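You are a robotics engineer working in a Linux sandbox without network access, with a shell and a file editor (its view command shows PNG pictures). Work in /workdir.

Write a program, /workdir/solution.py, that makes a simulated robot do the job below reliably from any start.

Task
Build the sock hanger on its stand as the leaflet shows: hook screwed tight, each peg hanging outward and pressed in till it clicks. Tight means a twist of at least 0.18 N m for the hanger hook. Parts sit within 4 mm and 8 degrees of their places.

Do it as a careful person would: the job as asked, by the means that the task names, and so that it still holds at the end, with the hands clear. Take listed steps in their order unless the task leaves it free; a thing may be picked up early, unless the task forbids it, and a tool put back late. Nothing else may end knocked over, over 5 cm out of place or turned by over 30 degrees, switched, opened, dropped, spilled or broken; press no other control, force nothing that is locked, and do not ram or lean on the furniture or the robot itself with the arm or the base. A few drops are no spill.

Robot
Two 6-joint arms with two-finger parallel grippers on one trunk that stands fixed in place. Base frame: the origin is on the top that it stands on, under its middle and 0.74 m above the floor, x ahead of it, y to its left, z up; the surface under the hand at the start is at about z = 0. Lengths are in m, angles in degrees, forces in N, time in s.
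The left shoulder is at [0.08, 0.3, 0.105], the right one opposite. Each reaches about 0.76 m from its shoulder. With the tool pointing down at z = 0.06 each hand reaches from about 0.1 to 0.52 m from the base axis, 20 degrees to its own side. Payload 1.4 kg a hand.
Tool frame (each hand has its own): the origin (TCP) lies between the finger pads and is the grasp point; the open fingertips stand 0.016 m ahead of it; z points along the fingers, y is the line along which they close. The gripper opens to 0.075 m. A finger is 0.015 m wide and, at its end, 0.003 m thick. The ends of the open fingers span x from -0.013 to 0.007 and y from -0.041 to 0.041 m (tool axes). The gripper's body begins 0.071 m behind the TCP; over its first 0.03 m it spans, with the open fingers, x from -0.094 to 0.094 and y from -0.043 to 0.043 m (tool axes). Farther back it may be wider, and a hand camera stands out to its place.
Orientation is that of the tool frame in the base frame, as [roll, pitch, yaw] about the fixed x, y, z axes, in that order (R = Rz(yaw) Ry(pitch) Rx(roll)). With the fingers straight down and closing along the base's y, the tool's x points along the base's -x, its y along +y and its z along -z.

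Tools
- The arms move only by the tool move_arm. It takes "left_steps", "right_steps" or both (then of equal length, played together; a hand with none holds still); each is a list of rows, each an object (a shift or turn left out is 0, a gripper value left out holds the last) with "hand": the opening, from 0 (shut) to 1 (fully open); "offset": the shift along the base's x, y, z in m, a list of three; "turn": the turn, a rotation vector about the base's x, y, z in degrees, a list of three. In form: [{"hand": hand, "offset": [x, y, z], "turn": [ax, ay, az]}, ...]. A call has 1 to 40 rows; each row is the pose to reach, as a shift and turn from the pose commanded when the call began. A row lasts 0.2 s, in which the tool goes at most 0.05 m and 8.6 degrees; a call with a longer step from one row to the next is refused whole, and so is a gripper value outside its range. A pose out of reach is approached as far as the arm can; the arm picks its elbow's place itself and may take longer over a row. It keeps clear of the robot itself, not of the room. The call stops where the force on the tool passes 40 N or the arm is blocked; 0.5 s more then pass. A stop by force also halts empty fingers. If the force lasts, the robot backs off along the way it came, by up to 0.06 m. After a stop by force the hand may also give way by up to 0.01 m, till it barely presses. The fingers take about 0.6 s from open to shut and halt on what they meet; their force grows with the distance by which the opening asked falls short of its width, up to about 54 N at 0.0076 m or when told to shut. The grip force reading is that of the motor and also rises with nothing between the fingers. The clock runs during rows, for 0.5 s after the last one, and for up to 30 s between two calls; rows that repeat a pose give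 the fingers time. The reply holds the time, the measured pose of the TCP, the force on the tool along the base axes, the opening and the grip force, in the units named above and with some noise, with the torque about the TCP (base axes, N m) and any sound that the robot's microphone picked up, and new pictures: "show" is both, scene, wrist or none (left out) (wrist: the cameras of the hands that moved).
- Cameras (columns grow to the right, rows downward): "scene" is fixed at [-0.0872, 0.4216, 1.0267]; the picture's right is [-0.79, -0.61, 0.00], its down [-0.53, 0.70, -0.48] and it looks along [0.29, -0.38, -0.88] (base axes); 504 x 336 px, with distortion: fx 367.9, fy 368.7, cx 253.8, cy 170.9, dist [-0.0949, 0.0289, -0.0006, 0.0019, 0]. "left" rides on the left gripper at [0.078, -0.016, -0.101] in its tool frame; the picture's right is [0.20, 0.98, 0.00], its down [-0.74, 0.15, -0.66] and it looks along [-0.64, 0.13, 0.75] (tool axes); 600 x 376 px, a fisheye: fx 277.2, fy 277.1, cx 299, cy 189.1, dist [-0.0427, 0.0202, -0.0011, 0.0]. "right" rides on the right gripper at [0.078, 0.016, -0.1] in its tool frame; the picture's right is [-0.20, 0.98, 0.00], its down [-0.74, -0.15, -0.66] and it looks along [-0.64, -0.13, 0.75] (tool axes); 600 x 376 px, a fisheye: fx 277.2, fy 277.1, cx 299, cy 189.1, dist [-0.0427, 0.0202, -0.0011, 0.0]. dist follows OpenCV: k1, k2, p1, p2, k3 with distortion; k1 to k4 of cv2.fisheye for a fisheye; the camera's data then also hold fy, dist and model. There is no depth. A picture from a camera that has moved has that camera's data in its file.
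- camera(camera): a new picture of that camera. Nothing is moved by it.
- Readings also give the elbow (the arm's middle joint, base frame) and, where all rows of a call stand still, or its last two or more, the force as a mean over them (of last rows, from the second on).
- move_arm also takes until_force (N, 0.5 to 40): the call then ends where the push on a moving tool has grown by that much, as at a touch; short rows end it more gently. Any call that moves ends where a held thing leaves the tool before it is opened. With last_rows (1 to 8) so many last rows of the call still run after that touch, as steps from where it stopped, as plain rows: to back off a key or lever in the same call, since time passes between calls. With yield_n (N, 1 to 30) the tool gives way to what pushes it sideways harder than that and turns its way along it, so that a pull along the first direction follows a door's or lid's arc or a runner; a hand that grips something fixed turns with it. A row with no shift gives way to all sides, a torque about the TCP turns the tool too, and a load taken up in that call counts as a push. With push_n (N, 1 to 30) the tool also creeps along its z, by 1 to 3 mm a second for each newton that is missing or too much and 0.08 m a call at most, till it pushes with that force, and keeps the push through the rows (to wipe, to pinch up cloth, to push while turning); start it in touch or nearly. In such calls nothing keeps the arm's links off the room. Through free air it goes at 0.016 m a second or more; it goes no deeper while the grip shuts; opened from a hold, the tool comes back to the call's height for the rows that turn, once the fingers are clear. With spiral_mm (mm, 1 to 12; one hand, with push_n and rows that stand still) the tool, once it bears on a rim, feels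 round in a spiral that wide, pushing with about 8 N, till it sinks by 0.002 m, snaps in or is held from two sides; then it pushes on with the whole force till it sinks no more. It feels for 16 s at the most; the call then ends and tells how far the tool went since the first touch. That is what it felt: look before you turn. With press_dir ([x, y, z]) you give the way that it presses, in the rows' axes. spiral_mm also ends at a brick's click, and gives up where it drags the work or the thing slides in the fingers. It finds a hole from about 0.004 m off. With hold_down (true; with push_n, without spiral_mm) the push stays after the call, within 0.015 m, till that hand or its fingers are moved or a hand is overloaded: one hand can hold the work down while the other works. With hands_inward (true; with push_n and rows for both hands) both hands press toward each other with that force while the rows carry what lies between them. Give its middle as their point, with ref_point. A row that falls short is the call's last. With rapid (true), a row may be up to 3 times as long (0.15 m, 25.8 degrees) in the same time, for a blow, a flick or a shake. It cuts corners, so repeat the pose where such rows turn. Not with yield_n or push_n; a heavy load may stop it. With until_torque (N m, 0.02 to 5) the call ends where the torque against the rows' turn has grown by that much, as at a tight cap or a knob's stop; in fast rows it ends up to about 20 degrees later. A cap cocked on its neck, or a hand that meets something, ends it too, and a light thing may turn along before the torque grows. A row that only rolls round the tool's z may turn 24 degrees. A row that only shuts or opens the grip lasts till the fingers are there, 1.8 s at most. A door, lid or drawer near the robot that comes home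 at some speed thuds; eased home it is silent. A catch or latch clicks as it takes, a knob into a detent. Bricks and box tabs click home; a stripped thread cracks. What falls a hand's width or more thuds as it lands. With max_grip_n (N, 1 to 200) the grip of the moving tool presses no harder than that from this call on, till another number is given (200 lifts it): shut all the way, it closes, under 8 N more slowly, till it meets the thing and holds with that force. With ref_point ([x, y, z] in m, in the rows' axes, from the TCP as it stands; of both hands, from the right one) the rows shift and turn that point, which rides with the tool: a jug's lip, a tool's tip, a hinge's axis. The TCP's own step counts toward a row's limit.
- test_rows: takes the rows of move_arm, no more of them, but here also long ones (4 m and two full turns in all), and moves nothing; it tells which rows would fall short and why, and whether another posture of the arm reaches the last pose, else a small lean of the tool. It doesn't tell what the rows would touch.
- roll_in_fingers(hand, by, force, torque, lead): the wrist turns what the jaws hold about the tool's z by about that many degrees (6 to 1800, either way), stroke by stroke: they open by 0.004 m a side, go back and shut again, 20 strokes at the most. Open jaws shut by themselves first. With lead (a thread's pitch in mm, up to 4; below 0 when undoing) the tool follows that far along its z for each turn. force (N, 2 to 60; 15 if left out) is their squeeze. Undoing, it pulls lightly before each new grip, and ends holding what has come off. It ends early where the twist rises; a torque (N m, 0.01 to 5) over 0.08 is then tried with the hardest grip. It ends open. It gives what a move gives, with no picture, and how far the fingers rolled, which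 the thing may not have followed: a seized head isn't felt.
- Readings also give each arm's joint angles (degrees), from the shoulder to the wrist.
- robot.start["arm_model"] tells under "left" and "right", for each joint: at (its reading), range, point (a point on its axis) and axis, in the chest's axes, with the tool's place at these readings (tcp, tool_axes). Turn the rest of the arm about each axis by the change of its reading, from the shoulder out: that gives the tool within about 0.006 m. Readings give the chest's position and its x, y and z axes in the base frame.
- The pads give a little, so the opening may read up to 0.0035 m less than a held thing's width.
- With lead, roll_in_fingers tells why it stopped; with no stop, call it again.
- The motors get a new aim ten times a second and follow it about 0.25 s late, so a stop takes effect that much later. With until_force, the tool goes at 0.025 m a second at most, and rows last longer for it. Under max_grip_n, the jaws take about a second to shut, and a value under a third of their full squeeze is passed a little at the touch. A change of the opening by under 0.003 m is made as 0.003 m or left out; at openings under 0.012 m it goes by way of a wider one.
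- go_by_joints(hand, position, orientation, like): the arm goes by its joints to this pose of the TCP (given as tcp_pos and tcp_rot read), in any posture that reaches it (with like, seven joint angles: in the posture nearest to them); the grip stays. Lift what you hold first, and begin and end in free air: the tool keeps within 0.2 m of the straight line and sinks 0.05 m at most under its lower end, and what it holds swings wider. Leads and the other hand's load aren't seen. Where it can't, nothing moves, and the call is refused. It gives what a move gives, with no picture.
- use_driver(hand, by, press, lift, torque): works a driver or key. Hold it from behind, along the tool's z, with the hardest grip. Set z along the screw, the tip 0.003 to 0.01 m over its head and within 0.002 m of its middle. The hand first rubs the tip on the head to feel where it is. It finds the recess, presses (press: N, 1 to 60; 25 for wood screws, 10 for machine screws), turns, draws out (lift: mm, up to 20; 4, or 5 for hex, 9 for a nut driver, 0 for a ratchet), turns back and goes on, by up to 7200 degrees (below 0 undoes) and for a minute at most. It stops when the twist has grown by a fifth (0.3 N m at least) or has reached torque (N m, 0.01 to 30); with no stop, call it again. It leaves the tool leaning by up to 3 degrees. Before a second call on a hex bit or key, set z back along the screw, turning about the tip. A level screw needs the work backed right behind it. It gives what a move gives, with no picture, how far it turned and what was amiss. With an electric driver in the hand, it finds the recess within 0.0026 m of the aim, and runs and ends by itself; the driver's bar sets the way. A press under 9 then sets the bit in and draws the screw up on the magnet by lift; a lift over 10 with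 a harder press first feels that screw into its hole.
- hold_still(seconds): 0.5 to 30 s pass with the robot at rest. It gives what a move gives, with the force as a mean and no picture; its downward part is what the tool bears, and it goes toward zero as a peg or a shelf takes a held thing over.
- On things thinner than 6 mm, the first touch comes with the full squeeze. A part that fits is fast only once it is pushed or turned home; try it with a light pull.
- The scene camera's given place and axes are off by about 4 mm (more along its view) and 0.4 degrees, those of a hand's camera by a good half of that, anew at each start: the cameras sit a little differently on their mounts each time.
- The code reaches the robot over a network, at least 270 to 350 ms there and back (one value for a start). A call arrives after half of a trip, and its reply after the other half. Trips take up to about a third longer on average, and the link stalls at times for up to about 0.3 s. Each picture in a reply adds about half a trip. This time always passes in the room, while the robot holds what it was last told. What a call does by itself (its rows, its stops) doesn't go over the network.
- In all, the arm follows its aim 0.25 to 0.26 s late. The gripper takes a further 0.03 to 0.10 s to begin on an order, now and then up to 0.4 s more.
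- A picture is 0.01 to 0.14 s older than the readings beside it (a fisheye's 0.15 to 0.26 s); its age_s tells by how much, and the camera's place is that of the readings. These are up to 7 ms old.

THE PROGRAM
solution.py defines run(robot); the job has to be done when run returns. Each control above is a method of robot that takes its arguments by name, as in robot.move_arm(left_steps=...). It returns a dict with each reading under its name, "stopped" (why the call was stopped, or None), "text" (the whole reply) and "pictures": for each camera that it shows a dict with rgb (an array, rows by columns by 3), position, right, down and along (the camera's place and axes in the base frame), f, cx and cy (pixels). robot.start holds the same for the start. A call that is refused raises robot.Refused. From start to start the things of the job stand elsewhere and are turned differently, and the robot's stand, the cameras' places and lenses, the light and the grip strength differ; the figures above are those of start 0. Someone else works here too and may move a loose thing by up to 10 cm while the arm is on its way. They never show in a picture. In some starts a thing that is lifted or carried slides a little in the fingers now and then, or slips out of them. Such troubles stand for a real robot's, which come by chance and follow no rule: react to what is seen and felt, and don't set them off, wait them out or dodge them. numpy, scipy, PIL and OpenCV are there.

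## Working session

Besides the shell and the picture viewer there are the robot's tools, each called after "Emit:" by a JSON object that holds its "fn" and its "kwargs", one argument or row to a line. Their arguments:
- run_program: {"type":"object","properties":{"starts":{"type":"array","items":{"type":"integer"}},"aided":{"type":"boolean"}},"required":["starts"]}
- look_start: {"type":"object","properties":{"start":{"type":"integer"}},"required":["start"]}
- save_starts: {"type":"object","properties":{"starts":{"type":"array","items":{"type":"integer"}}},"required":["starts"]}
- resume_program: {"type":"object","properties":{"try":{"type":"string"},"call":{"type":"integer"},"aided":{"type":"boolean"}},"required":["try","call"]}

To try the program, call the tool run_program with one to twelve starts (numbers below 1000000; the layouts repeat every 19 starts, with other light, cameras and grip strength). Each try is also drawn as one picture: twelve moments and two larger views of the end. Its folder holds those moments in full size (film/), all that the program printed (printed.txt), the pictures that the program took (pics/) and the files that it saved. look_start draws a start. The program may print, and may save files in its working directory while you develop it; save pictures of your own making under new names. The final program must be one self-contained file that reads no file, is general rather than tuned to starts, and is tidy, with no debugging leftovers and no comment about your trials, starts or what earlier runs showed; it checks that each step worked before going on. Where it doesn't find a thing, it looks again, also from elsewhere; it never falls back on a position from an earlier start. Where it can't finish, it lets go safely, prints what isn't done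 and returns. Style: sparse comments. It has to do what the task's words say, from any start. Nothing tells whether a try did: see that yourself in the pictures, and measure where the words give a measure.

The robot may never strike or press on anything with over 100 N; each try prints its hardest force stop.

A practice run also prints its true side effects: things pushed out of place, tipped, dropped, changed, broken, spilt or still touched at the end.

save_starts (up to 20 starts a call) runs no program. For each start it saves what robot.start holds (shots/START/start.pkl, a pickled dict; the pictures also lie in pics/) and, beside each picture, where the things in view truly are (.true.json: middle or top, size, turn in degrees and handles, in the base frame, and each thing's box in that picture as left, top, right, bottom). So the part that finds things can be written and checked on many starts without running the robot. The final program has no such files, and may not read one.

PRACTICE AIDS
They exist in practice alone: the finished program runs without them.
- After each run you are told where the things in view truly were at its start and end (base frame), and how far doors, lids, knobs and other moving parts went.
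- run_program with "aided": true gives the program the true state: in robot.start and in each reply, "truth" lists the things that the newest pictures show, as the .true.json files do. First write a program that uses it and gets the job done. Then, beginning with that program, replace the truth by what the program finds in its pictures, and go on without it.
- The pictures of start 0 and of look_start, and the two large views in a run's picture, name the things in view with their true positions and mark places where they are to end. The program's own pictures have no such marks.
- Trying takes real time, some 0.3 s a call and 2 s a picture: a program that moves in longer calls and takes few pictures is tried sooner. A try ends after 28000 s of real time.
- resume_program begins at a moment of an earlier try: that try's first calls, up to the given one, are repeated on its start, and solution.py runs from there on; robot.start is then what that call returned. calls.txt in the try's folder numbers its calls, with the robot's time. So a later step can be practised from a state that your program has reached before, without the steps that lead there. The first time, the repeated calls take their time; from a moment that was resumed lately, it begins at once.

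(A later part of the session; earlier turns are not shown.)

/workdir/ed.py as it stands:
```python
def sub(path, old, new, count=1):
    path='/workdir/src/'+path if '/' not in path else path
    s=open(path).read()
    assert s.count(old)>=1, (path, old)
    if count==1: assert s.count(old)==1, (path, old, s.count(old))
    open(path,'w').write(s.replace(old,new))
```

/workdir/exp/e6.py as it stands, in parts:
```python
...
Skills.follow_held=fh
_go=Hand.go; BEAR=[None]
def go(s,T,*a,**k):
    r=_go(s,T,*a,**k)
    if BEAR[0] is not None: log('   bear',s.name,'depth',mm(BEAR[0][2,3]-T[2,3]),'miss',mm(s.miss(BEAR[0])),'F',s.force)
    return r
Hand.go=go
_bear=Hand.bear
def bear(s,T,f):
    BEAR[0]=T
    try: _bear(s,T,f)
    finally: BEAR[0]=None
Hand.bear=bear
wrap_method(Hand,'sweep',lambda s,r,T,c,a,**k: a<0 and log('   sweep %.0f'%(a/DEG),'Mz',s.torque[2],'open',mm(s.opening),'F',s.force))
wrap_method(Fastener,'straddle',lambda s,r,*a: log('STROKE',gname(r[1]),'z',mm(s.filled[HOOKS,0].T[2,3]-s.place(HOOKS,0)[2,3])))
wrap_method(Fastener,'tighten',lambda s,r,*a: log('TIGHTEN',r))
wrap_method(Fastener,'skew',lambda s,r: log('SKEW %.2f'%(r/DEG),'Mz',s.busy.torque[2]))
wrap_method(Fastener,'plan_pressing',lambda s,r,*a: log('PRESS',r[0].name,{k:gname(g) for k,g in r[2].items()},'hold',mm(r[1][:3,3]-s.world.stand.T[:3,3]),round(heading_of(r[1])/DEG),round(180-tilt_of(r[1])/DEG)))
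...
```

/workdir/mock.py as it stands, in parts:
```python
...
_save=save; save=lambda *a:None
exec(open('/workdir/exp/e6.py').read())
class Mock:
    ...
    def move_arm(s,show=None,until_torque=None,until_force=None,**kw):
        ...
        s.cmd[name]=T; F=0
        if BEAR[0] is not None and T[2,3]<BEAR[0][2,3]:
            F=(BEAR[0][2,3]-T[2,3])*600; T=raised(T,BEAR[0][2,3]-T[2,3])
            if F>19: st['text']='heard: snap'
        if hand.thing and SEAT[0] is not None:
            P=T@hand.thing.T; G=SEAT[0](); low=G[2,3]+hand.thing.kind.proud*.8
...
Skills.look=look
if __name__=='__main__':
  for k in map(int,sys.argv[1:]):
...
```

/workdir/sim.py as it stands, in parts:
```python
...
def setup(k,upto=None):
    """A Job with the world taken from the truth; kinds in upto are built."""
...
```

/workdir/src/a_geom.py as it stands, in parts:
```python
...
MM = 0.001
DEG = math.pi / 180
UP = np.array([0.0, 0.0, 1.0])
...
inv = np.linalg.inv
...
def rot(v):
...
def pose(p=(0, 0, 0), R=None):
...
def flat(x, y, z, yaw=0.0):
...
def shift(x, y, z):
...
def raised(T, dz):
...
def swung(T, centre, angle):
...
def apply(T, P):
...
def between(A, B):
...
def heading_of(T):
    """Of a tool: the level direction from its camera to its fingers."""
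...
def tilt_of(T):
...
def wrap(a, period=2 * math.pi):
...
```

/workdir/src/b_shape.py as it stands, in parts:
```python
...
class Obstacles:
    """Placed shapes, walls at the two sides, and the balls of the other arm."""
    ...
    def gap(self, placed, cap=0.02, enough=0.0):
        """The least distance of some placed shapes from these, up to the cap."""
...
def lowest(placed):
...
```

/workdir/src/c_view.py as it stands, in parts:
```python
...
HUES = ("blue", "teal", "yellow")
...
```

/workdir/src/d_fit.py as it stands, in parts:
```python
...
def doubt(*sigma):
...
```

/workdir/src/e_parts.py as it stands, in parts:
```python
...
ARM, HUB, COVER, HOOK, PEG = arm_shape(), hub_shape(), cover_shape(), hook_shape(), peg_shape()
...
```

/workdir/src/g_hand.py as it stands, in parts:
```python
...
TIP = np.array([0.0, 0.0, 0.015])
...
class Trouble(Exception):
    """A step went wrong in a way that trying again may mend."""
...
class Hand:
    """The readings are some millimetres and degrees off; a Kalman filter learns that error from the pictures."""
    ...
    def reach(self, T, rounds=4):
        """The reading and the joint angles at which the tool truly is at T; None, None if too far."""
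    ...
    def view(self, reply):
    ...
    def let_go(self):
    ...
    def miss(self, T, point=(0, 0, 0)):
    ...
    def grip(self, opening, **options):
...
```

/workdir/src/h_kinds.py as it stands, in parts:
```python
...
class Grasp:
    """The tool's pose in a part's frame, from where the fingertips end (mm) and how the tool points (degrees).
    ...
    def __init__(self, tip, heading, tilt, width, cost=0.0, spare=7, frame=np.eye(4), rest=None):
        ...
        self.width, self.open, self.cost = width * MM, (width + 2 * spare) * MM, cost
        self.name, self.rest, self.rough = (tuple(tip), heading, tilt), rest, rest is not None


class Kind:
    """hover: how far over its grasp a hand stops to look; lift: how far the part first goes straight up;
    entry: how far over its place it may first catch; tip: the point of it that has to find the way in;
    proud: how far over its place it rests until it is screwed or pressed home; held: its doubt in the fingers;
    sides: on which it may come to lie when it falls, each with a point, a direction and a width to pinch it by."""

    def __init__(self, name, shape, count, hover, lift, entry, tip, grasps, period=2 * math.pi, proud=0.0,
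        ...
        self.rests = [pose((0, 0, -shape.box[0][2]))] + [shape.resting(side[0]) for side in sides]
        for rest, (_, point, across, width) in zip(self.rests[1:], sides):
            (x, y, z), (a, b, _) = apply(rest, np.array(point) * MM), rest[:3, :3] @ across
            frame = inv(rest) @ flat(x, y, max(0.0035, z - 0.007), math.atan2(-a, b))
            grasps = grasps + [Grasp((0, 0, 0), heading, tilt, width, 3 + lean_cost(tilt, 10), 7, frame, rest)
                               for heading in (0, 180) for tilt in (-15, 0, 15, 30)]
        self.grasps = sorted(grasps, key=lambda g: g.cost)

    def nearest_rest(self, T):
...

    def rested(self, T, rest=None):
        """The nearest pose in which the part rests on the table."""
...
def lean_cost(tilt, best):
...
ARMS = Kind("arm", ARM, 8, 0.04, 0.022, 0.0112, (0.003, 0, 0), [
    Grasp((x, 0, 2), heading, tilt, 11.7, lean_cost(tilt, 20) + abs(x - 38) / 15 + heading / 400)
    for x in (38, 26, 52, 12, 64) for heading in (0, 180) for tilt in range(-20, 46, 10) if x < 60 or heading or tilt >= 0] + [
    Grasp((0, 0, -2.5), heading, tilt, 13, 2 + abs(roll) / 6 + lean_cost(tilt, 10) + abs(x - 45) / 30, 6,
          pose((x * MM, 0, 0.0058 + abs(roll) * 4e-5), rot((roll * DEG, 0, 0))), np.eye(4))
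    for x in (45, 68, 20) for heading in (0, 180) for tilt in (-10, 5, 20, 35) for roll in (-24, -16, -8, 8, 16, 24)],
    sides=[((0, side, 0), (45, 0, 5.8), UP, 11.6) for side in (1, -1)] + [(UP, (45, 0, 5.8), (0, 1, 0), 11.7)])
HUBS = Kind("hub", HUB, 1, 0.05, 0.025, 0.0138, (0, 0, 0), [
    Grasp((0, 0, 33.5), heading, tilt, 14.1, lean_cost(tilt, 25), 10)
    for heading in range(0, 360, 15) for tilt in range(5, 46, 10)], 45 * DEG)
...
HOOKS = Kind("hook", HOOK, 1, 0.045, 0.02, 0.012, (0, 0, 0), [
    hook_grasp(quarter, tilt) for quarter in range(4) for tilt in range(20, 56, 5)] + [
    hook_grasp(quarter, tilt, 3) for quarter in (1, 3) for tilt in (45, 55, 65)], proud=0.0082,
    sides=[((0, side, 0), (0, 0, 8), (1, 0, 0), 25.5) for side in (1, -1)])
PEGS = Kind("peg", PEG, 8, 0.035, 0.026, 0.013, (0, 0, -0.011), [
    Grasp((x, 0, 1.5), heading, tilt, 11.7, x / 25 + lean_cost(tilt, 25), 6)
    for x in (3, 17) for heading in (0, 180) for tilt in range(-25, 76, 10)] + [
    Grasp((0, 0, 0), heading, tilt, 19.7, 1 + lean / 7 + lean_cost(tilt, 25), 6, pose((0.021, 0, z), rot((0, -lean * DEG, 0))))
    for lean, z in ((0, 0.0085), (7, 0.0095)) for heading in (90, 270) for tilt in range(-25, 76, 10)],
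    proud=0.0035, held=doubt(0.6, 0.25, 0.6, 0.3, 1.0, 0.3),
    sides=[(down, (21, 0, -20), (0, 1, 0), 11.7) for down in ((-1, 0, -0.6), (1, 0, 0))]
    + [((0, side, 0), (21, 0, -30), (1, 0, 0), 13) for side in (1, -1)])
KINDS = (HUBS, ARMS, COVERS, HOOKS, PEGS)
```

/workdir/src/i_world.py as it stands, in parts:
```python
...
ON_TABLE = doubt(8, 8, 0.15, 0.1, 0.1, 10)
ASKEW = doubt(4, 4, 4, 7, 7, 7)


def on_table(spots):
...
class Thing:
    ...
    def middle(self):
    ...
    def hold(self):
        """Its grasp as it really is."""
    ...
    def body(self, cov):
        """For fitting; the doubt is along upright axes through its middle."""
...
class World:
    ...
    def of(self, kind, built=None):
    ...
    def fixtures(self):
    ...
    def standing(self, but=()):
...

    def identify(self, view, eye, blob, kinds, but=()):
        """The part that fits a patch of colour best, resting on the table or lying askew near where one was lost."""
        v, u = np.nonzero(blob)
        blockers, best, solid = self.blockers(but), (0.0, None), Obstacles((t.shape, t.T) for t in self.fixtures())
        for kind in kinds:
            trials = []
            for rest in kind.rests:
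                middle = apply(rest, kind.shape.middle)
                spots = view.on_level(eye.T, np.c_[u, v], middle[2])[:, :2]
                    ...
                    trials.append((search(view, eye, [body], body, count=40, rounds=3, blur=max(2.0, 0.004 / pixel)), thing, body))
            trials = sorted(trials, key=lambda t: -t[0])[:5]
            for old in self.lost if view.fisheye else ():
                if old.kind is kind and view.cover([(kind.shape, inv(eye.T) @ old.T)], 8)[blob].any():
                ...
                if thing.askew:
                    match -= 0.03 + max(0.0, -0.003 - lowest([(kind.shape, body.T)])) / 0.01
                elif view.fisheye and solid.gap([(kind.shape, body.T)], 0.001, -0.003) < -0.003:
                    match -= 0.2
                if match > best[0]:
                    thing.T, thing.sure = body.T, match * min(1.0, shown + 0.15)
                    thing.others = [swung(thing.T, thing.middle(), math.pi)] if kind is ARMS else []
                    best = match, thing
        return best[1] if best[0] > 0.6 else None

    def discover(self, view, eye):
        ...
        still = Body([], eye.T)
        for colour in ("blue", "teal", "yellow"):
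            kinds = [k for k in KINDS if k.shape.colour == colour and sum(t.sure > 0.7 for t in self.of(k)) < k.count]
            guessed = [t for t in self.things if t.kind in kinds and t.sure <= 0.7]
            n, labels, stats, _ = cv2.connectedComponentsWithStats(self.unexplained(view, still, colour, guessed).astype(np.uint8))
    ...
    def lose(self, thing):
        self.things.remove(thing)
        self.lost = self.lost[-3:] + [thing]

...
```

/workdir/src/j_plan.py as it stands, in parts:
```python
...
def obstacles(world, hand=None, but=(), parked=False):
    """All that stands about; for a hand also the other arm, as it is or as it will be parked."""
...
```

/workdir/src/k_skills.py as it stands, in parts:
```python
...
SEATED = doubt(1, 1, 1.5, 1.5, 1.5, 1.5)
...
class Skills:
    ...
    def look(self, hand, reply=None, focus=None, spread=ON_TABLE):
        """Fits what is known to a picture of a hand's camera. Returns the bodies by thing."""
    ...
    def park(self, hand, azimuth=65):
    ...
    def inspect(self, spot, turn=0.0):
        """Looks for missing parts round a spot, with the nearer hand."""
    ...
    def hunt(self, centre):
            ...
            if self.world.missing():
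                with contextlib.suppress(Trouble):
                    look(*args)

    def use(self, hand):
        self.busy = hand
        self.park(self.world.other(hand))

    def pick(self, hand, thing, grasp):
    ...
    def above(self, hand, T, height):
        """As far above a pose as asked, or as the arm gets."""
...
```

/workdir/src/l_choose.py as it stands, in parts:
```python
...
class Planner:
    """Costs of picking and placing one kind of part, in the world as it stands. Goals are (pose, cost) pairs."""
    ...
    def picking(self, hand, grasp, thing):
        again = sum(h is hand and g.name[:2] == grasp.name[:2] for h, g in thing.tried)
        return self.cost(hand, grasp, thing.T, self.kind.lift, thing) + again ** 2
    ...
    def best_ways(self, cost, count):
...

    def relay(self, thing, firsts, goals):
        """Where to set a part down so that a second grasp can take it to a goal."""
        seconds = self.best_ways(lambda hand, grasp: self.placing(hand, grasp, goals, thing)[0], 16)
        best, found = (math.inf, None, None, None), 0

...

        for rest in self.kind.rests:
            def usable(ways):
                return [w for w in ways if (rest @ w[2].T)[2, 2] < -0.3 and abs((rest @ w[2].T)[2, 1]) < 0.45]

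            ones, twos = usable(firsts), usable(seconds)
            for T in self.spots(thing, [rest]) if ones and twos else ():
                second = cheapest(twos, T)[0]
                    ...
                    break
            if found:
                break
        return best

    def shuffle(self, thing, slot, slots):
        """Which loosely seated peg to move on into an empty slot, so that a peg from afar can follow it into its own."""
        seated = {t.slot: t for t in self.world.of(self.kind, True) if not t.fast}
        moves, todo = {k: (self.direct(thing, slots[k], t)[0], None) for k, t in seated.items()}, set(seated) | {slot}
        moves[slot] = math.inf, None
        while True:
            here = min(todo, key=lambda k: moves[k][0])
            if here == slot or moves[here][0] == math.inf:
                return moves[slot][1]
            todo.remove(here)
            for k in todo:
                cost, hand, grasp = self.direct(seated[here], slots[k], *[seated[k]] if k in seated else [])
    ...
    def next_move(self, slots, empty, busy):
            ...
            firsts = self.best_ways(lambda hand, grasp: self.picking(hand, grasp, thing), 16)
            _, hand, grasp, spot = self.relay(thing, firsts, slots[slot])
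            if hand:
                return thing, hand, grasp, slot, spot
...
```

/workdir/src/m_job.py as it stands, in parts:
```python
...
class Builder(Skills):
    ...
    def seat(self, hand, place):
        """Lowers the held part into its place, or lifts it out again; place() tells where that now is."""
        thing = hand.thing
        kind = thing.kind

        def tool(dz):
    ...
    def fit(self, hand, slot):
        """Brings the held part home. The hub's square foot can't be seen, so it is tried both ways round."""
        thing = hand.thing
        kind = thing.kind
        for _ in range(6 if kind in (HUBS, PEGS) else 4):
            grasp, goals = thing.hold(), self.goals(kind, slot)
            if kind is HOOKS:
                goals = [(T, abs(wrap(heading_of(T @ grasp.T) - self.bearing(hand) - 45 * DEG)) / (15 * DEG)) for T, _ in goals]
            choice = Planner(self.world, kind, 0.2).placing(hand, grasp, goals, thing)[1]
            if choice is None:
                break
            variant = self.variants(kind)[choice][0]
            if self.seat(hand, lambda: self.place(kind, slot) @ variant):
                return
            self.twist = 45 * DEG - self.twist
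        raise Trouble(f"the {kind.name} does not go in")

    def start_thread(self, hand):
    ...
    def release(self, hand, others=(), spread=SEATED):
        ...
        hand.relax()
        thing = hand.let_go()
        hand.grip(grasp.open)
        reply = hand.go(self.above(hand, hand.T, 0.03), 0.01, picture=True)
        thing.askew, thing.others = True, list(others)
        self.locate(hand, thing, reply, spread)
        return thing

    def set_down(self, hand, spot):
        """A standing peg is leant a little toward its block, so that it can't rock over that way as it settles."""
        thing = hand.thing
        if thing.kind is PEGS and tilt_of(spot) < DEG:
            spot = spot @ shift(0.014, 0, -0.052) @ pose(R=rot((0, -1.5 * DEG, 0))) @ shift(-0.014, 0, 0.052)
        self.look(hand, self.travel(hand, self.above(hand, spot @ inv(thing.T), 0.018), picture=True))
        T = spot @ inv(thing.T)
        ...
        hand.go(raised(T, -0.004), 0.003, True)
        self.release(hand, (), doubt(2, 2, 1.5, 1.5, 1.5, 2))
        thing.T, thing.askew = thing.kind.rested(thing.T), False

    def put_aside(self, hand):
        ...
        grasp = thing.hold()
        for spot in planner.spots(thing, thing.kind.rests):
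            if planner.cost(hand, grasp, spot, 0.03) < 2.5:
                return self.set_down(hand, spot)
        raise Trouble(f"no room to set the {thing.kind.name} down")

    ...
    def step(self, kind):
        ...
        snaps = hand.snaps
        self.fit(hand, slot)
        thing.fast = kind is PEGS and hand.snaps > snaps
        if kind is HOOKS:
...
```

View /workdir/v/w.png

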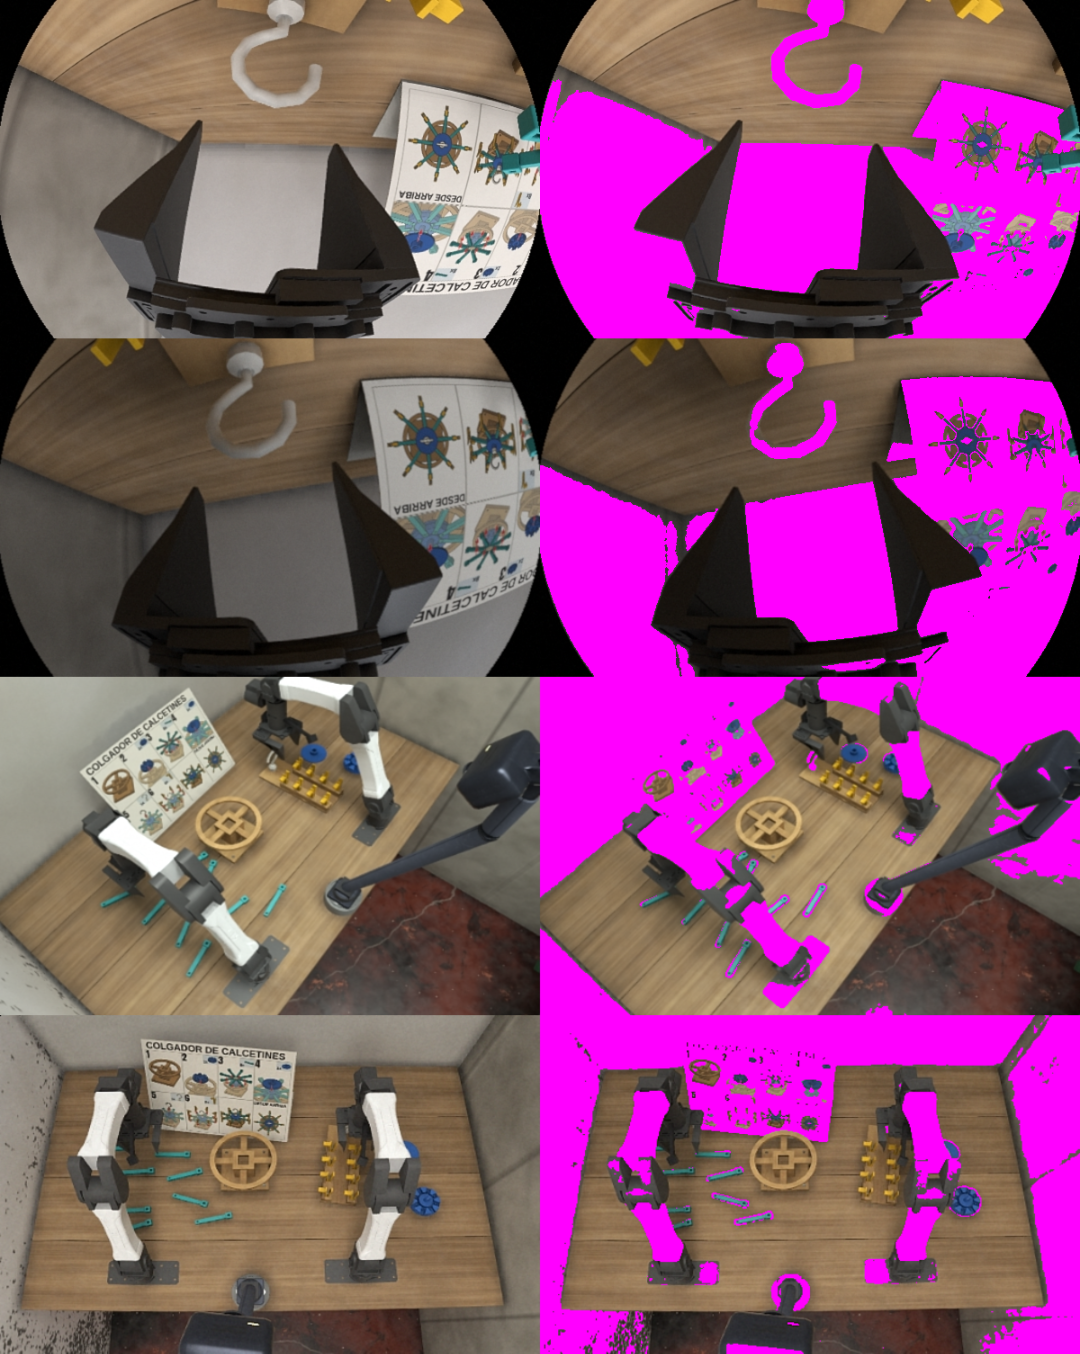

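```bash
cd /workdir; cat > _e.py <<'EOF'
from ed import sub
# kinds
sub('h_kinds.py','''    sides=[((0, side, 0), (45, 0, 5.8), UP, 11.6) for side in (1, -1)] + [(UP, (45, 0, 5.8), (0, 1, 0), 11.7)])''',
'''    sides=[((0, side, 0), (45, -6 * side, 5.8), UP, 11.6) for side in (1, -1)] + [(UP, (45, 0, 0), (0, 1, 0), 11.7)])''')
sub('h_kinds.py','''KINDS = (HUBS''','''PEGS.rests.reverse()  # the steadiest first
KINDS = (HUBS''')
sub('h_kinds.py','''        self.name, self.rest, self.rough = (tuple(tip), heading, tilt), rest, rest is not None
''','''        self.name, self.rest, self.rough = (tuple(tip), heading, tilt), rest, rest is not None

    def suits(self, rest):
        """Whether the hand stays over the table with the part resting so."""
        T = rest @ self.T
        return T[2, 2] < -0.3 and abs(T[2, 1]) < 0.45
''')
# world
sub('i_world.py','''    def identify(self, view, eye, blob, kinds, but=()):
        """The part that fits a patch of colour best, resting on the table or lying askew near where one was lost."""
        v, u = np.nonzero(blob)
        blockers, best, solid = self.blockers(but), (0.0, None), Obstacles((t.shape, t.T) for t in self.fixtures())
        for kind in kinds:
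            trials = []
            for rest in kind.rests:
''','''    def rests(self, kind):
        """How a part may lie on the table: as it was laid out, or on any side once one of its kind may have fallen."""
        racked = kind in (HOOKS, PEGS)
        if any(t.kind is kind and (racked or t.taken is not None) for t in self.lost):
            return kind.rests
        return [] if racked else kind.rests[:1]

    def lookalikes(self, thing):
        if thing.kind is not ARMS:
            return []
        poses = [ARMS.rested(thing.T, rest) for rest in self.rests(ARMS) if rest is not ARMS.nearest_rest(thing.T)]
        return poses + [swung(T, thing.middle(), math.pi) for T in poses + [thing.T]]

    def identify(self, view, eye, blob, kinds, but=()):
        """The part that fits a patch of colour best, resting on the table or lying askew near where one was lost."""
        v, u = np.nonzero(blob)
        blockers, best, solid = self.blockers(but), (0.0, None), Obstacles((t.shape, t.T) for t in self.fixtures())
        props = Obstacles((t.shape, t.T) for t in self.standing(but))
        for kind in kinds:
            trials, rests = [], self.rests(kind)
            for rest in rests:
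''')
sub('i_world.py','''            trials = sorted(trials, key=lambda t: -t[0])[:5]
            for old in self.lost if view.fisheye else ():''','''            trials = sorted(trials, key=lambda t: -t[0])[:4 + len(rests)]
            for old in self.lost[-4:] if view.fisheye else ():''')
sub('i_world.py','''                    match -= 0.03 + max(0.0, -0.003 - lowest([(kind.shape, body.T)])) / 0.01
''','''                    match -= 0.03 + max(0.0, -0.003 - lowest([(kind.shape, body.T)])) / 0.01
                    match -= props.gap([(kind.shape, body.T)], 0.005) > 0.004
''')
sub('i_world.py','''                    thing.T, thing.sure = body.T, match * min(1.0, shown + 0.15)
                    thing.others = [swung(thing.T, thing.middle(), math.pi)] if kind is ARMS else []
''','''                    thing.T, thing.sure = body.T, match * min(1.0, shown + 0.15)
                    thing.others = self.lookalikes(thing)
                    if len(rests) > 1 and not view.fisheye:
                        thing.sure = min(thing.sure, GLIMPSED)
''')
sub('i_world.py','''        for colour in ("blue", "teal", "yellow"):
            kinds = [k for k in KINDS if k.shape.colour == colour and sum(t.sure > 0.7 for t in self.of(k)) < k.count]
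''','''        for colour in HUES + ("white",) * view.fisheye:
            kinds = [k for k in KINDS if k.shape.colour == colour and sum(t.sure > 0.7 for t in self.of(k)) < k.count]
            if not any(map(self.rests, kinds)):
                continue
''')
sub('i_world.py','''        self.lost = self.lost[-3:] + [thing]''','''        self.lost.append(thing)''')
sub('i_world.py','''ASKEW = doubt(4, 4, 4, 7, 7, 7)
''','''ASKEW = doubt(4, 4, 4, 7, 7, 7)
GLIMPSED = 0.3
''')
# hunt
sub('k_skills.py','''                with contextlib.suppress(Trouble):
                    look(*args)
''','''                with contextlib.suppress(Trouble):
                    look(*args)
        for thing, turn in itertools.product(list(self.world.things), (0, 50, -50)):
            if thing in self.world.things and thing.sure <= GLIMPSED:
                with contextlib.suppress(Trouble):
                    self.inspect(thing.middle(), turn)
''')
# planner
sub('l_choose.py','''        again = sum(h is hand''','''        if grasp.rough and grasp.rest[2, :3] @ thing.T[2, :3] < 0.9:
            return math.inf
        again = sum(h is hand''')
sub('l_choose.py','''        for rest in self.kind.rests:
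            def usable(ways):
                return [w for w in ways if (rest @ w[2].T)[2, 2] < -0.3 and abs((rest @ w[2].T)[2, 1]) < 0.45]

            ones, twos = usable(firsts), usable(seconds)
''','''        for rest in self.kind.rests:
            ones, twos = ([w for w in ways if w[2].suits(rest)] for ways in (firsts, seconds))
''')
sub('l_choose.py','''            if found:
                break
        return best

''','''            if found:
                break
        return best[1:]

    def topple(self, thing, firsts):
        """Where to set an overturned arm on its edge, so that it falls on to the next side toward its bottom."""
        rest = ARMS.nearest_rest(thing.T)
        edges = [pose(R=rot((way * 55 * DEG, 0, 0))) @ rest for way in (1, -1)]
        for T in self.spots(thing, [raised(E, -lowest([(ARM, E)])) for E in edges if E[2, 2] > rest[2, 2]]):
            for _, hand, grasp in firsts:
                if self.cost(hand, grasp, raised(T, 0.005), 0.02, thing) < 1.0:
                    return hand, grasp, T
        return None, None, None

''')
sub('l_choose.py','''            _, hand, grasp, spot = self.relay(thing, firsts, slots[slot])
''','''            overturned = self.kind is ARMS and tilt_of(thing.T) > 45 * DEG
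            hand, grasp, spot = self.topple(thing, firsts) if overturned else self.relay(thing, firsts, slots[slot])
''')
# builder
sub('m_job.py','''        """Brings the held part home. The hub's square foot can't be seen, so it is tried both ways round."""
        thing = hand.thing
        kind = thing.kind
        for _ in range(6 if kind in (HUBS, PEGS) else 4):
            grasp, goals = thing.hold(), self.goals(kind, slot)
            if kind is HOOKS:
                goals = [(T, abs(wrap(heading_of(T @ grasp.T) - self.bearing(hand) - 45 * DEG)) / (15 * DEG)) for T, _ in goals]
            choice = Planner(self.world, kind, 0.2).placing(hand, grasp, goals, thing)[1]
            if choice is None:
                break
            variant = self.variants(kind)[choice][0]
            if self.seat(hand, lambda: self.place(kind, slot) @ variant):
                return
            self.twist = 45 * DEG - self.twist
        raise Trouble(f"the {kind.name} does not go in")
''','''        """Brings the held part home, in the given slot or else in another, and tells in which.
        The hub's square foot can't be seen, so it is tried both ways round."""
        thing = hand.thing
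        kind = thing.kind
        dislike = {k: 7.0 * (k != slot) for k in self.empty(kind)}
        for _ in range(6):
            grasp, offers = thing.hold(), [(k, V, extra) for k in dislike for V, extra in self.variants(kind)]
            goals = [(self.place(kind, k) @ V, extra + dislike[k]) for k, V, extra in offers]
            if kind is HOOKS:
                goals = [(T, abs(wrap(heading_of(T @ grasp.T) - self.bearing(hand) - 45 * DEG)) / (15 * DEG)) for T, _ in goals]
            choice = Planner(self.world, kind, 0.2).placing(hand, grasp, goals, thing)[1]
            if choice is None:
                break
            slot, variant, _ = offers[choice]
            try:
                if self.seat(hand, lambda: self.place(kind, slot) @ variant):
                    return slot
                self.twist = 45 * DEG - self.twist
            except Trouble:
                if not hand.thing:
                    raise
                hand.go(self.above(hand, hand.T, 0.02))
            dislike[slot] += 3.0
        raise Trouble(f"the {kind.name} does not go in")
''')
sub('m_job.py','''        thing = hand.let_go()
        hand.grip(grasp.open)
''','''        thing = hand.let_go()
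        if abs(hand.T[2, 1]) > 0.7 and not grasp.suits(thing.T) and grasp.rough:
            hand.grip(grasp.width + 0.004)
            hand.go(raised(hand.T @ shift(0, 0, -0.02), -0.004), 0.004, True)
        hand.grip(grasp.open)
''')
sub('m_job.py','''        if abs(hand.T[2, 1]) > 0.7 and not grasp.suits(thing.T) and grasp.rough:
''','''        if grasp.rough and abs(hand.T[2, 1]) > 0.7:  # the lower finger first has to slip out from under it
''')
sub('m_job.py','''        """A standing peg is leant a little toward its block, so that it can't rock over that way as it settles."""
        thing = hand.thing
        if thing.kind is PEGS and tilt_of(spot) < DEG:
            spot = spot @ shift(0.014, 0, -0.052) @ pose(R=rot((0, -1.5 * DEG, 0))) @ shift(-0.014, 0, 0.052)
''','''        thing = hand.thing
        kind = thing.kind
''')
sub('m_job.py','''        self.release(hand, (), doubt(2, 2, 1.5, 1.5, 1.5, 2))
        thing.T, thing.askew = thing.kind.rested(thing.T), False
''','''        rests = sorted(kind.rests, key=lambda rest: -rest[2, :3] @ spot[2, :3])
        steady = rests[0][2, :3] @ spot[2, :3] > 0.99
        self.release(hand, [kind.rested(spot, rest) for rest in rests[:0 if steady else 2]], doubt(3, 3, 1.5, 1.5, 1.5, 2))
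        thing.T, thing.askew = kind.rested(thing.T), False
''')
sub('m_job.py','''        for spot in planner.spots(thing, thing.kind.rests):
            if planner.cost(hand, grasp, spot, 0.03) < 2.5:
                return self.set_down(hand, spot)
''','''        for rest in filter(grasp.suits, thing.kind.rests):
            for spot in itertools.islice(planner.spots(thing, [rest]), 2000):
                if planner.cost(hand, grasp, spot, 0.03) < 2.5:
                    return self.set_down(hand, spot)
''')
sub('m_job.py','''        self.fit(hand, slot)
''','''        slot = self.fit(hand, slot)
''')
EOF
python3 _e.py
python3 - <<'EOF'
import re
s=open('/workdir/exp/e6.py').read()
a=s.index('_go=Hand.go'); b=s.index('wrap_method(Hand,\'sweep\'')
s=s[:a]+'''BEAR=[None]
_send=Hand.send
def send(s,*a,**k):
    r=_send(s,*a,**k)
    if BEAR[0] is not None: log('   bear',s.name,'miss',mm(s.miss(BEAR[0],TIP)),'rot',six(between(BEAR[0],s.T))[3:],'F',s.force)
    return r
Hand.send=send
_bear=Hand.bear
def bear(s,T,f):
    BEAR[0]=T
    try: return _bear(s,T,f)
    finally: BEAR[0]=None
Hand.bear=bear
wrap_method(Builder,'make_room',lambda s,r: log('ROOM after',brief(s.world.leaflet.T)),lambda s: log('ROOM before',brief(s.world.leaflet.T)))
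wrap_method(Builder,'set_down',before=lambda s,h,spot: log('SET DOWN',h.thing.kind.name,brief(spot)))
'''+s[b:]
open('/workdir/exp/e6.py','w').write(s)
EOF
cat undef.py | head -30; python3 undef.py; python3 t55.py | cut -c1-400
```

```text
# crude check for undefined names / attributes
import ast,builtins,sys,re
src=open('/workdir/solution.py').read(); tree=ast.parse(src)
defined=set(dir(builtins))
for n in ast.walk(tree):
    if isinstance(n,(ast.FunctionDef,ast.ClassDef)): defined.add(n.name)
    elif isinstance(n,ast.Name) and isinstance(n.ctx,ast.Store): defined.add(n.id)
    elif isinstance(n,ast.arg): defined.add(n.arg)
    elif isinstance(n,ast.alias): defined.add((n.asname or n.name).split('.')[0])
    elif isinstance(n,ast.ExceptHandler) and n.name: defined.add(n.name)
used={n.id for n in ast.walk(tree) if isinstance(n,ast.Name) and isinstance(n.ctx,ast.Load)}
print('undefined',used-defined)
attrs={n.attr for n in ast.walk(tree) if isinstance(n,ast.Attribute) and isinstance(n.ctx,ast.Store)}|{n.name for n in ast.walk(tree) if isinstance(n,ast.FunctionDef)}
own={n.attr for n in ast.walk(tree) if isinstance(n,ast.Attribute) and isinstance(n.ctx,ast.Load) and isinstance(n.value,ast.Name) and n.value.id in('self','hand','thing','kind','world','view','body','peg','hook','holder','grasp','job','t','b','eye')}
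print('unknown attrs',own-attrs)
loads={n.attr for n in ast.walk(tree) if isinstance(n,ast.Attribute) and isinstance(n.ctx,ast.Load)}|used
top={n.id for s in tree.body if isinstance(s,ast.Assign) for n in ast.walk(s) if isinstance(n,ast.Name) and isinstance(n.ctx,ast.Store)}
print('unused',{a for a in attrs|top if a not in loads and not a.startswith('__')})
undefined set()
unknown attrs set()
unused {'CK', 'truth', 'state'}
hub 0 [0. 0. 0.] -0.0 0.0 120 
arm 0 [0. 0. 0.] -0.0 0.0 212 
arm 1 [-90.   -2.8   0. ] 6.1 -0.0 8 ['R[0, 0, 0]/0/15:7', 'R[0, 0, 0]/180/15:7', 'R[0, 0, 0]/0/0:7', 'R[0, 0, 0]/180/0:7', 'R[0, 0, 0]/0/30:7', 'R[0, 0, 0]/180/30:7', 'R[0, 0, 0]/0/-15:7', 'R[0, 0, 0]/180/-15:7']
arm 2 [90.  -2.8  0. ] 6.1 -0.0 8 ['R[0, 0, 0]/0/15:7', 'R[0, 0, 0]/180/15:7', 'R[0, 0, 0]/0/0:7', 'R[0, 0, 0]/180/0:7', 'R[0, 0, 0]/0/30:7', 'R[0, 0, 0]/180/30:7', 'R[0, 0, 0]/0/-15:7', 'R[0, 0, 0]/180/-15:7']
arm 3 [   0.  -178.1   -0. ] 11.8 -0.0 8 ['R[0, 0, 0]/0/15:7', 'R[0, 0, 0]/180/15:7', 'R[0, 0, 0]/0/0:7', 'R[0, 0, 0]/180/0:7', 'R[0, 0, 0]/0/30:7', 'R[0, 0, 0]/180/30:7', 'R[0, 0, 0]/0/-15:7', 'R[0, 0, 0]/180/-15:7']
cover 0 [0. 0. 0.] -0.0 0.0 120 
hook 0 [0. 0. 0.] -0.0 0.0 38 
hook 1 [-97.2  -1.1  -0. ] 14.7 -0.0 9 ['[0, 3, 55]/90/65:1', 'R[0, 0, 0]/0/15:7', 'R[0, 0, 0]/180/15:7', 'R[0, 0, 0]/0/0:7', 'R[0, 0, 0]/180/0:7', 'R[0, 0, 0]/0/30:7', 'R[0, 0, 0]/180/30:7', 'R[0, 0, 0]/0/-15:7', 'R[0, 0, 0]/180/-15:7']
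hook 2 [97.2 -1.1  0. ] 14.7 -0.0 9 ['[0, -3, 55]/270/65:1', 'R[0, 0, 0]/0/15:7', 'R[0, 0, 0]/180/15:7', 'R[0, 0, 0]/0/0:7', 'R[0, 0, 0]/180/0:7', 'R[0, 0, 0]/0/30:7', 'R[0, 0, 0]/180/30:7', 'R[0, 0, 0]/0/-15:7', 'R[0, 0, 0]/180/-15:7']
peg 0 [89.9  0.   0. ] 5.9 -0.0 14 
peg 1 [-89.9   0.    0. ] 5.9 -0.0 14 ['[0, 0, 0]/90/55:3', '[0, 0, 0]/90/65:4', 'R[0, 0, 0]/0/15:4', 'R[0, 0, 0]/180/15:4', '[0, 0, 0]/90/75:5', '[0, 0, 0]/90/55:3', 'R[0, 0, 0]/0/0:4', 'R[0, 0, 0]/180/0:4', '[0, 0, 0]/90/65:4', 'R[0, 0, 0]/0/30:4', 'R[0, 0, 0]/180/30:4', '[0, 0, 0]/90/75:5', 'R[0, 0, 0]/0/-15:4', 'R[0, 0, 0]/180/-15:4']
peg 2 [ 0.  87.5  0. ] 30.1 -0.0 15 ['[3, 0, 2]/0/45:24', '[3, 0, 2]/0/55:25', '[3, 0, 2]/0/65:26', '[17, 0, 2]/0/55:11', '[3, 0, 2]/0/75:27', '[17, 0, 2]/0/65:12', '[17, 0, 2]/0/75:13', 'R[0, 0, 0]/0/15:4', 'R[0, 0, 0]/180/15:4', 'R[0, 0, 0]/0/0:4', 'R[0, 0, 0]/180/0:4', 'R[0, 0, 0]/0/30:4', 'R[0, 0, 0]/180/30:4', 'R[0, 0, 0]/0/-15:4', 'R[0, 0, 0]/180/-15:4']
peg 3 [  0. -68.   0.] 6.4 -0.0 32 ['[3, 0, 2]/180/35:8', '[17, 0, 2]/180/25:20', '[0, 0, 0]/90/25:12', '[0, 0, 0]/270/25:12', '[3, 0, 2]/180/45:10', '[17, 0, 2]/180/35:21', '[0, 0, 0]/90/15:12', '[0, 0, 0]/90/35:12', '[0, 0, 0]/270/15:12', '[0, 0, 0]/270/35:12', '[3, 0, 2]/180/55:11', '[17, 0, 2]/180/45:23', '[0, 0, 0]/90/5:12', '[0, 0, 0]/270/5:12', '[3, 0, 2]/180/65:12', '[17, 0, 2]/180/55:24',
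peg 4 [0. 0. 0.] 52.0 0.0 80 ['[3, 0, 2]/0/25:54', '[3, 0, 2]/180/25:54', '[3, 0, 2]/0/15:54', '[3, 0, 2]/0/35:54', '[3, 0, 2]/180/15:54', '[3, 0, 2]/180/35:54', '[17, 0, 2]/0/25:54', '[17, 0, 2]/180/25:54', '[0, 0, 0]/90/25:61', '[0, 0, 0]/270/25:61', '[3, 0, 2]/0/5:54', '[3, 0, 2]/0/45:54', '[3, 0, 2]/180/5:54', '[3, 0, 2]/180/45:54', '[17, 0, 2]/0/15:54', '[17, 0, 2]/0/35:54', '[17, 0, 2]/180/1
```

```bash
cd /workdir; python3 - <<'EOF'
s=open('mock.py').read()
a=s.index("        if BEAR[0] is not None and T[2,3]"); b=s.index("        if hand.thing and SEAT")
s=s[:a]+'''        if BEAR[0] is not None:
            F=s.load=s.load+4; T=hand.reach(BEAR[0])[0]
            if F>19: st['text']='heard: snap'
        else: s.load=-4
'''+s[b:]
a=s.index("if __name__")
s=s[:a]+'''def fresh(k,upto=None):
    j0=setup(k,upto); m=Mock(k); job=Job(Proxy(m)); m.job=job; w=job.world
    w.__dict__.update({a:b for a,b in j0.world.__dict__.items() if a!='hands'})
    for t in w.things: t.sure=1; t.cov=SEATED
    for h in job.hands: job.park(h)
    job.ready=True
    return job,m
if __name__=='__main__':
  for k in map(int,sys.argv[1:]):
    job,m=fresh(k); t0=time.time(); job.make_room()
    _skew=Fastener.skew
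    job.skew=lambda: (_skew(job),2*DEG)[1]
    job.work(); job.leave(); print('RESULT',k,[t[0] for t in job.to_do()],m.calls,'calls',m.rows*0.2,'s',round(time.time()-t0))
'''
open('mock.py','w').write(s)
EOF
cat > t57.py <<'EOF'
# fallen parts: can they be brought home?
from mock import *
rng=np.random.default_rng(int(sys.argv[1])); name=sys.argv[2]
kind={'peg':PEGS,'arm':ARMS,'hook':HOOKS}[name]
for trial in range(int(sys.argv[3])):
    k=int(rng.integers(19)); upto=KINDS[:KINDS.index(kind)+1]
    job,m=fresh(k,upto); w=job.world
    t=w.of(kind)[int(rng.integers(kind.count))]; slot=t.slot; t.slot=None
    rests=[r for r in kind.rests if r[2,2]<0.9]; r=int(rng.integers(len(rests))); rest=rests[r]
    while True:
        s=rng.random(); p=s*w.stand.T[:2,3]+(1-s)*(w.rack.middle()[:2] if kind is not ARMS else w.stand.T[:2,3]+[-.1,.25])+rng.normal(size=2)*0.06
        T=flat(*p,0,rng.random()*6.28)@rest
        if obstacles(w,but=[t]).gap([(kind.shape,T)],0.01)>0.002: break
    t.T=T; t0=time.time(); n=0
    try:
        while job.empty(kind) and n<5: n+=1; job.step(kind)
        res='ok' if not job.empty(kind) else 'LOOP'
    except Trouble as e: res='TROUBLE %s'%e
    print('RESULT',name,'layout',k,'rest',r,'slot',slot,'at',mm(t.middle()-w.stand.T[:3,3]) if res!='ok' else '','moves',n,res,round(time.time()-t0))
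EOF
(python3 t57.py 1 peg 16 > o1.txt 2>&1 &  (python3 t57.py 2 arm 8; python3 t57.py 3 hook 6) > o2.txt 2>&1; wait); grep -hE "RESULT|Error|Traceback|line " o1.txt o2.txt
```

```text
RESULT peg layout 8 rest 3 slot 4 at  moves 1 ok 1
RESULT peg layout 18 rest 3 slot 2 at [-257.7 -136.1   10.6] moves 2 TROUBLE no free way for the arm 9
RESULT peg layout 15 rest 3 slot 4 at  moves 1 ok 2
RESULT peg layout 6 rest 1 slot 0 at [  -7.2 -165.4    5.9] moves 1 TROUBLE no way to get the next peg to its place 0
RESULT peg layout 8 rest 1 slot 4 at [ -38.1 -422.2    5.9] moves 1 TROUBLE no way to get the next peg to its place 49
RESULT peg layout 2 rest 2 slot 3 at [  89.8 -104.5   17.4] moves 1 TROUBLE no way to get the next peg to its place 0
RESULT peg layout 5 rest 3 slot 6 at  moves 2 ok 4
RESULT peg layout 5 rest 2 slot 6 at [ -51.  -118.7   17.4] moves 1 TROUBLE no way to get the next peg to its place 0
RESULT peg layout 18 rest 0 slot 1 at  moves 2 ok 10
RESULT peg layout 18 rest 3 slot 4 at  moves 1 ok 4
RESULT peg layout 8 rest 1 slot 7 at  moves 2 ok 11
RESULT peg layout 0 rest 0 slot 3 at [ -67.5 -191.4    5.9] moves 1 TROUBLE no way to get the next peg to its place 41
RESULT peg layout 16 rest 1 slot 7 at [  30.8 -116.7    5.9] moves 1 TROUBLE no way to get the next peg to its place 0
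RESULT peg layout 10 rest 0 slot 7 at [ -72.1 -108.3    5.9] moves 1 TROUBLE no way to get the next peg to its place 0
RESULT peg layout 15 rest 2 slot 1 at  moves 2 ok 2
RESULT peg layout 9 rest 2 slot 2 at [-99.  -90.8  17.4] moves 1 TROUBLE no way to get the next peg to its place 0
RESULT arm layout 15 rest 0 slot 2 at  moves 2 ok 5
RESULT arm layout 5 rest 0 slot 7 at  moves 3 ok 8
RESULT arm layout 4 rest 2 slot 1 at [  79.9 -108.1    6.1] moves 1 TROUBLE no way to get the next arm to its place 1
RESULT arm layout 8 rest 0 slot 3 at  moves 3 ok 4
RESULT arm layout 11 rest 1 slot 5 at  moves 2 ok 1
RESULT arm layout 7 rest 2 slot 2 at [ 27.4 126.3   6.1] moves 1 TROUBLE no way to get the next arm to its place 1
RESULT arm layout 2 rest 2 slot 6 at [-54.8 146.6   7.5] moves 2 TROUBLE no way to get the next arm to its place 1
RESULT arm layout 7 rest 0 slot 1 at  moves 3 ok 5
RESULT hook layout 15 rest 0 slot 0 at [-102.1 -221.5    9.1] moves 1 TROUBLE no way to get the next hook to its place 10
RESULT hook layout 0 rest 0 slot 0 at [   4.9 -183.2    9.1] moves 1 TROUBLE no way to get the next hook to its place 1
RESULT hook layout 9 rest 0 slot 0 at [-119.4 -248.9    9.1] moves 1 TROUBLE no way to get the next hook to its place 1
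RESULT hook layout 11 rest 1 slot 0 at [-182.1 -152.5    9.1] moves 1 TROUBLE no way to get the next hook to its place 8
RESULT hook layout 7 rest 1 slot 0 at [ -19.2 -184.8    9.1] moves 1 TROUBLE no way to get the next hook to its place 59
RESULT hook layout 15 rest 0 slot 0 at [ -44.5 -129.4    9.1] moves 1 TROUBLE no way to get the next hook to its place 1
```

```bash
cd /workdir; cat > _e.py <<'EOF'
from ed import sub
sub('h_kinds.py','''    sides: on which it may come to lie when it falls, each with a point, a direction and a width to pinch it by."""''',
'''    sides: on which it may come to lie when it falls, each with a direction, a width and points to pinch it by."""''')
sub('h_kinds.py','''        for rest, (_, point, across, width) in zip(self.rests[1:], sides):
            (x, y, z), (a, b, _) = apply(rest, np.array(point) * MM), rest[:3, :3] @ across
            frame = inv(rest) @ flat(x, y, max(0.0035, z - 0.007), math.atan2(-a, b))
            grasps = grasps + [Grasp((0, 0, 0), heading, tilt, width, 3 + lean_cost(tilt, 10), 7, frame, rest)
                               for heading in (0, 180) for tilt in (-15, 0, 15, 30)]
''','''        for rest, (_, across, width, points) in zip(self.rests[1:], sides):
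            a, b, _ = rest[:3, :3] @ across
            for k, (x, y, z) in enumerate(apply(rest, np.array(points) * MM)):
                frame = inv(rest) @ flat(x, y, max(0.0035, z - 0.007), math.atan2(-a, b))
                grasps = grasps + [Grasp((k, 0, 0), heading, tilt, width, 3 + k + lean_cost(tilt, 10), 7, frame @ shift(-k * MM, 0, 0), rest)
                                   for heading in (0, 180) for tilt in range(-30, 61, 15)]
''')
sub('h_kinds.py','''Grasp((k, 0, 0), heading, tilt, width, 3 + k + lean_cost(tilt, 10), 7, frame @ shift(-k * MM, 0, 0), rest)''',
'''Grasp((0, 0, 0), heading, tilt, width, 3 + k + lean_cost(tilt, 10), 7, frame, rest)''')
sub('h_kinds.py','''    sides=[((0, side, 0), (45, -6 * side, 5.8), UP, 11.6) for side in (1, -1)] + [(UP, (45, 0, 0), (0, 1, 0), 11.7)])''',
'''    sides=[((0, side, 0), UP, 11.6, [(x, -6 * side, 5.8) for x in (45, 70, 10)]) for side in (1, -1)]
    + [(UP, (0, 1, 0), 11.7, [(x, 0, 0) for x in (45, 70, 10)])])''')
sub('h_kinds.py','''    sides=[((0, side, 0), (0, 0, 8), (1, 0, 0), 25.5) for side in (1, -1)])''','''    sides=[((0, side, 0), (1, 0, 0), 25.5, [(0, 0, 8)]) for side in (1, -1)])''')
sub('h_kinds.py','''    sides=[(down, (21, 0, -20), (0, 1, 0), 11.7) for down in ((-1, 0, -0.6), (1, 0, 0))]
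    + [((0, side, 0), (21, 0, -30), (1, 0, 0), 13) for side in (1, -1)])''','''    sides=[(down, (0, 1, 0), 11.7, [(21, 0, -20), (21, 0, -44)]) for down in ((-1, 0, -0.6), (1, 0, 0))]
    + [((0, side, 0), (1, 0, 0), 13, [(21, 0, -30), (21, 0, -46)]) for side in (1, -1)])''')

sub('l_choose.py','''    def relay(self, thing, firsts, goals):
        """Where to set a part down so that a second grasp can take it to a goal."""
        seconds = self.best_ways(lambda hand, grasp: self.placing(hand, grasp, goals, thing)[0], 16)
        best''','''    def relay(self, thing, firsts, seconds):
        """Where to set a part down so that it can be taken in one of the second ways."""
        best''')
sub('l_choose.py','''            ones, twos = ([w for w in ways if w[2].suits(rest)] for ways in (firsts, seconds))
            for T in self.spots(thing, [rest]) if ones and twos else ():
''','''            ones, twos = ([w for w in ways if w[2].suits(rest)] for ways in (firsts, seconds))
            for T in itertools.islice(self.spots(thing, [rest]), 900 * bool(ones and twos)):
''')
sub('l_choose.py','''            overturned = self.kind is ARMS and tilt_of(thing.T) > 45 * DEG
            hand, grasp, spot = self.topple(thing, firsts) if overturned else self.relay(thing, firsts, slots[slot])
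            if hand:
                return thing, hand, grasp, slot, spot
''','''            hand, grasp, spot = self.detour(thing, firsts, slots[slot])
            if hand:
                return thing, hand, grasp, slot, spot
        if self.caution > 0.5:
            return Planner(self.world, self.kind, 0.4).next_move(slots, empty, busy)
''')
sub('l_choose.py','''    def shuffle(self''','''    def detour(self, thing, firsts, goals):
        if self.kind is ARMS and tilt_of(thing.T) > 45 * DEG:
            return self.topple(thing, firsts)
        move = self.relay(thing, firsts, self.best_ways(lambda hand, grasp: self.placing(hand, grasp, goals, thing)[0], 16))
        if move[0] is None and all(grasp.rough for _, _, grasp in firsts):
            return self.relay(thing, firsts, [(grasp.cost, hand, grasp) for hand, grasp in self.ways if not grasp.rough])
        return move

    def shuffle(self''')
EOF
python3 _e.py
(python3 t57.py 1 peg 16 > o1.txt 2>&1 &  (python3 t57.py 2 arm 8; python3 t57.py 3 hook 6) > o2.txt 2>&1; wait); grep -hE "RESULT|Error|Traceback|line " o1.txt o2.txt
```

```text
RESULT peg layout 8 rest 3 slot 4 at  moves 1 ok 1
RESULT peg layout 18 rest 3 slot 2 at  moves 2 ok 12
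RESULT peg layout 15 rest 3 slot 4 at  moves 1 ok 2
RESULT peg layout 6 rest 1 slot 0 at [  -7.2 -165.4    5.9] moves 1 TROUBLE no way to get the next peg to its place 1
RESULT peg layout 8 rest 1 slot 4 at  moves 3 ok 19
RESULT peg layout 2 rest 2 slot 3 at [  89.8 -104.5   17.4] moves 1 TROUBLE no way to get the next peg to its place 1
RESULT peg layout 5 rest 3 slot 6 at  moves 2 ok 5
RESULT peg layout 5 rest 2 slot 6 at [ -51.  -118.7   17.4] moves 1 TROUBLE no way to get the next peg to its place 1
RESULT peg layout 18 rest 0 slot 1 at  moves 2 ok 11
RESULT peg layout 18 rest 3 slot 4 at  moves 1 ok 5
RESULT peg layout 8 rest 1 slot 7 at  moves 2 ok 10
RESULT peg layout 0 rest 0 slot 3 at  moves 2 ok 21
RESULT peg layout 16 rest 1 slot 7 at  moves 2 ok 4
RESULT peg layout 10 rest 0 slot 7 at [ -72.1 -108.3    5.9] moves 1 TROUBLE no way to get the next peg to its place 1
RESULT peg layout 15 rest 2 slot 1 at  moves 2 ok 2
RESULT peg layout 9 rest 2 slot 2 at [-99.  -90.8  17.4] moves 1 TROUBLE no way to get the next peg to its place 1
RESULT arm layout 15 rest 0 slot 2 at  moves 2 ok 8
RESULT arm layout 5 rest 0 slot 7 at  moves 3 ok 7
RESULT arm layout 4 rest 2 slot 1 at [  79.9 -108.1    6.1] moves 1 TROUBLE no way to get the next arm to its place 2
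RESULT arm layout 8 rest 0 slot 3 at  moves 2 ok 1
RESULT arm layout 11 rest 1 slot 5 at  moves 2 ok 1
RESULT arm layout 7 rest 2 slot 2 at  moves 4 ok 4
RESULT arm layout 2 rest 2 slot 6 at  moves 3 ok 2
RESULT arm layout 7 rest 0 slot 1 at  moves 3 ok 5
RESULT hook layout 15 rest 0 slot 0 at  moves 2 ok 24
RESULT hook layout 0 rest 0 slot 0 at [   4.9 -183.2    9.1] moves 1 TROUBLE no way to get the next hook to its place 2
RESULT hook layout 9 rest 0 slot 0 at [-119.4 -248.9    9.1] moves 1 TROUBLE no way to get the next hook to its place 2
RESULT hook layout 11 rest 1 slot 0 at  moves 2 ok 12
RESULT hook layout 7 rest 1 slot 0 at  moves 2 ok 30
RESULT hook layout 15 rest 0 slot 0 at [ -44.5 -129.4    9.1] moves 1 TROUBLE no way to get the next hook to its place 2
```

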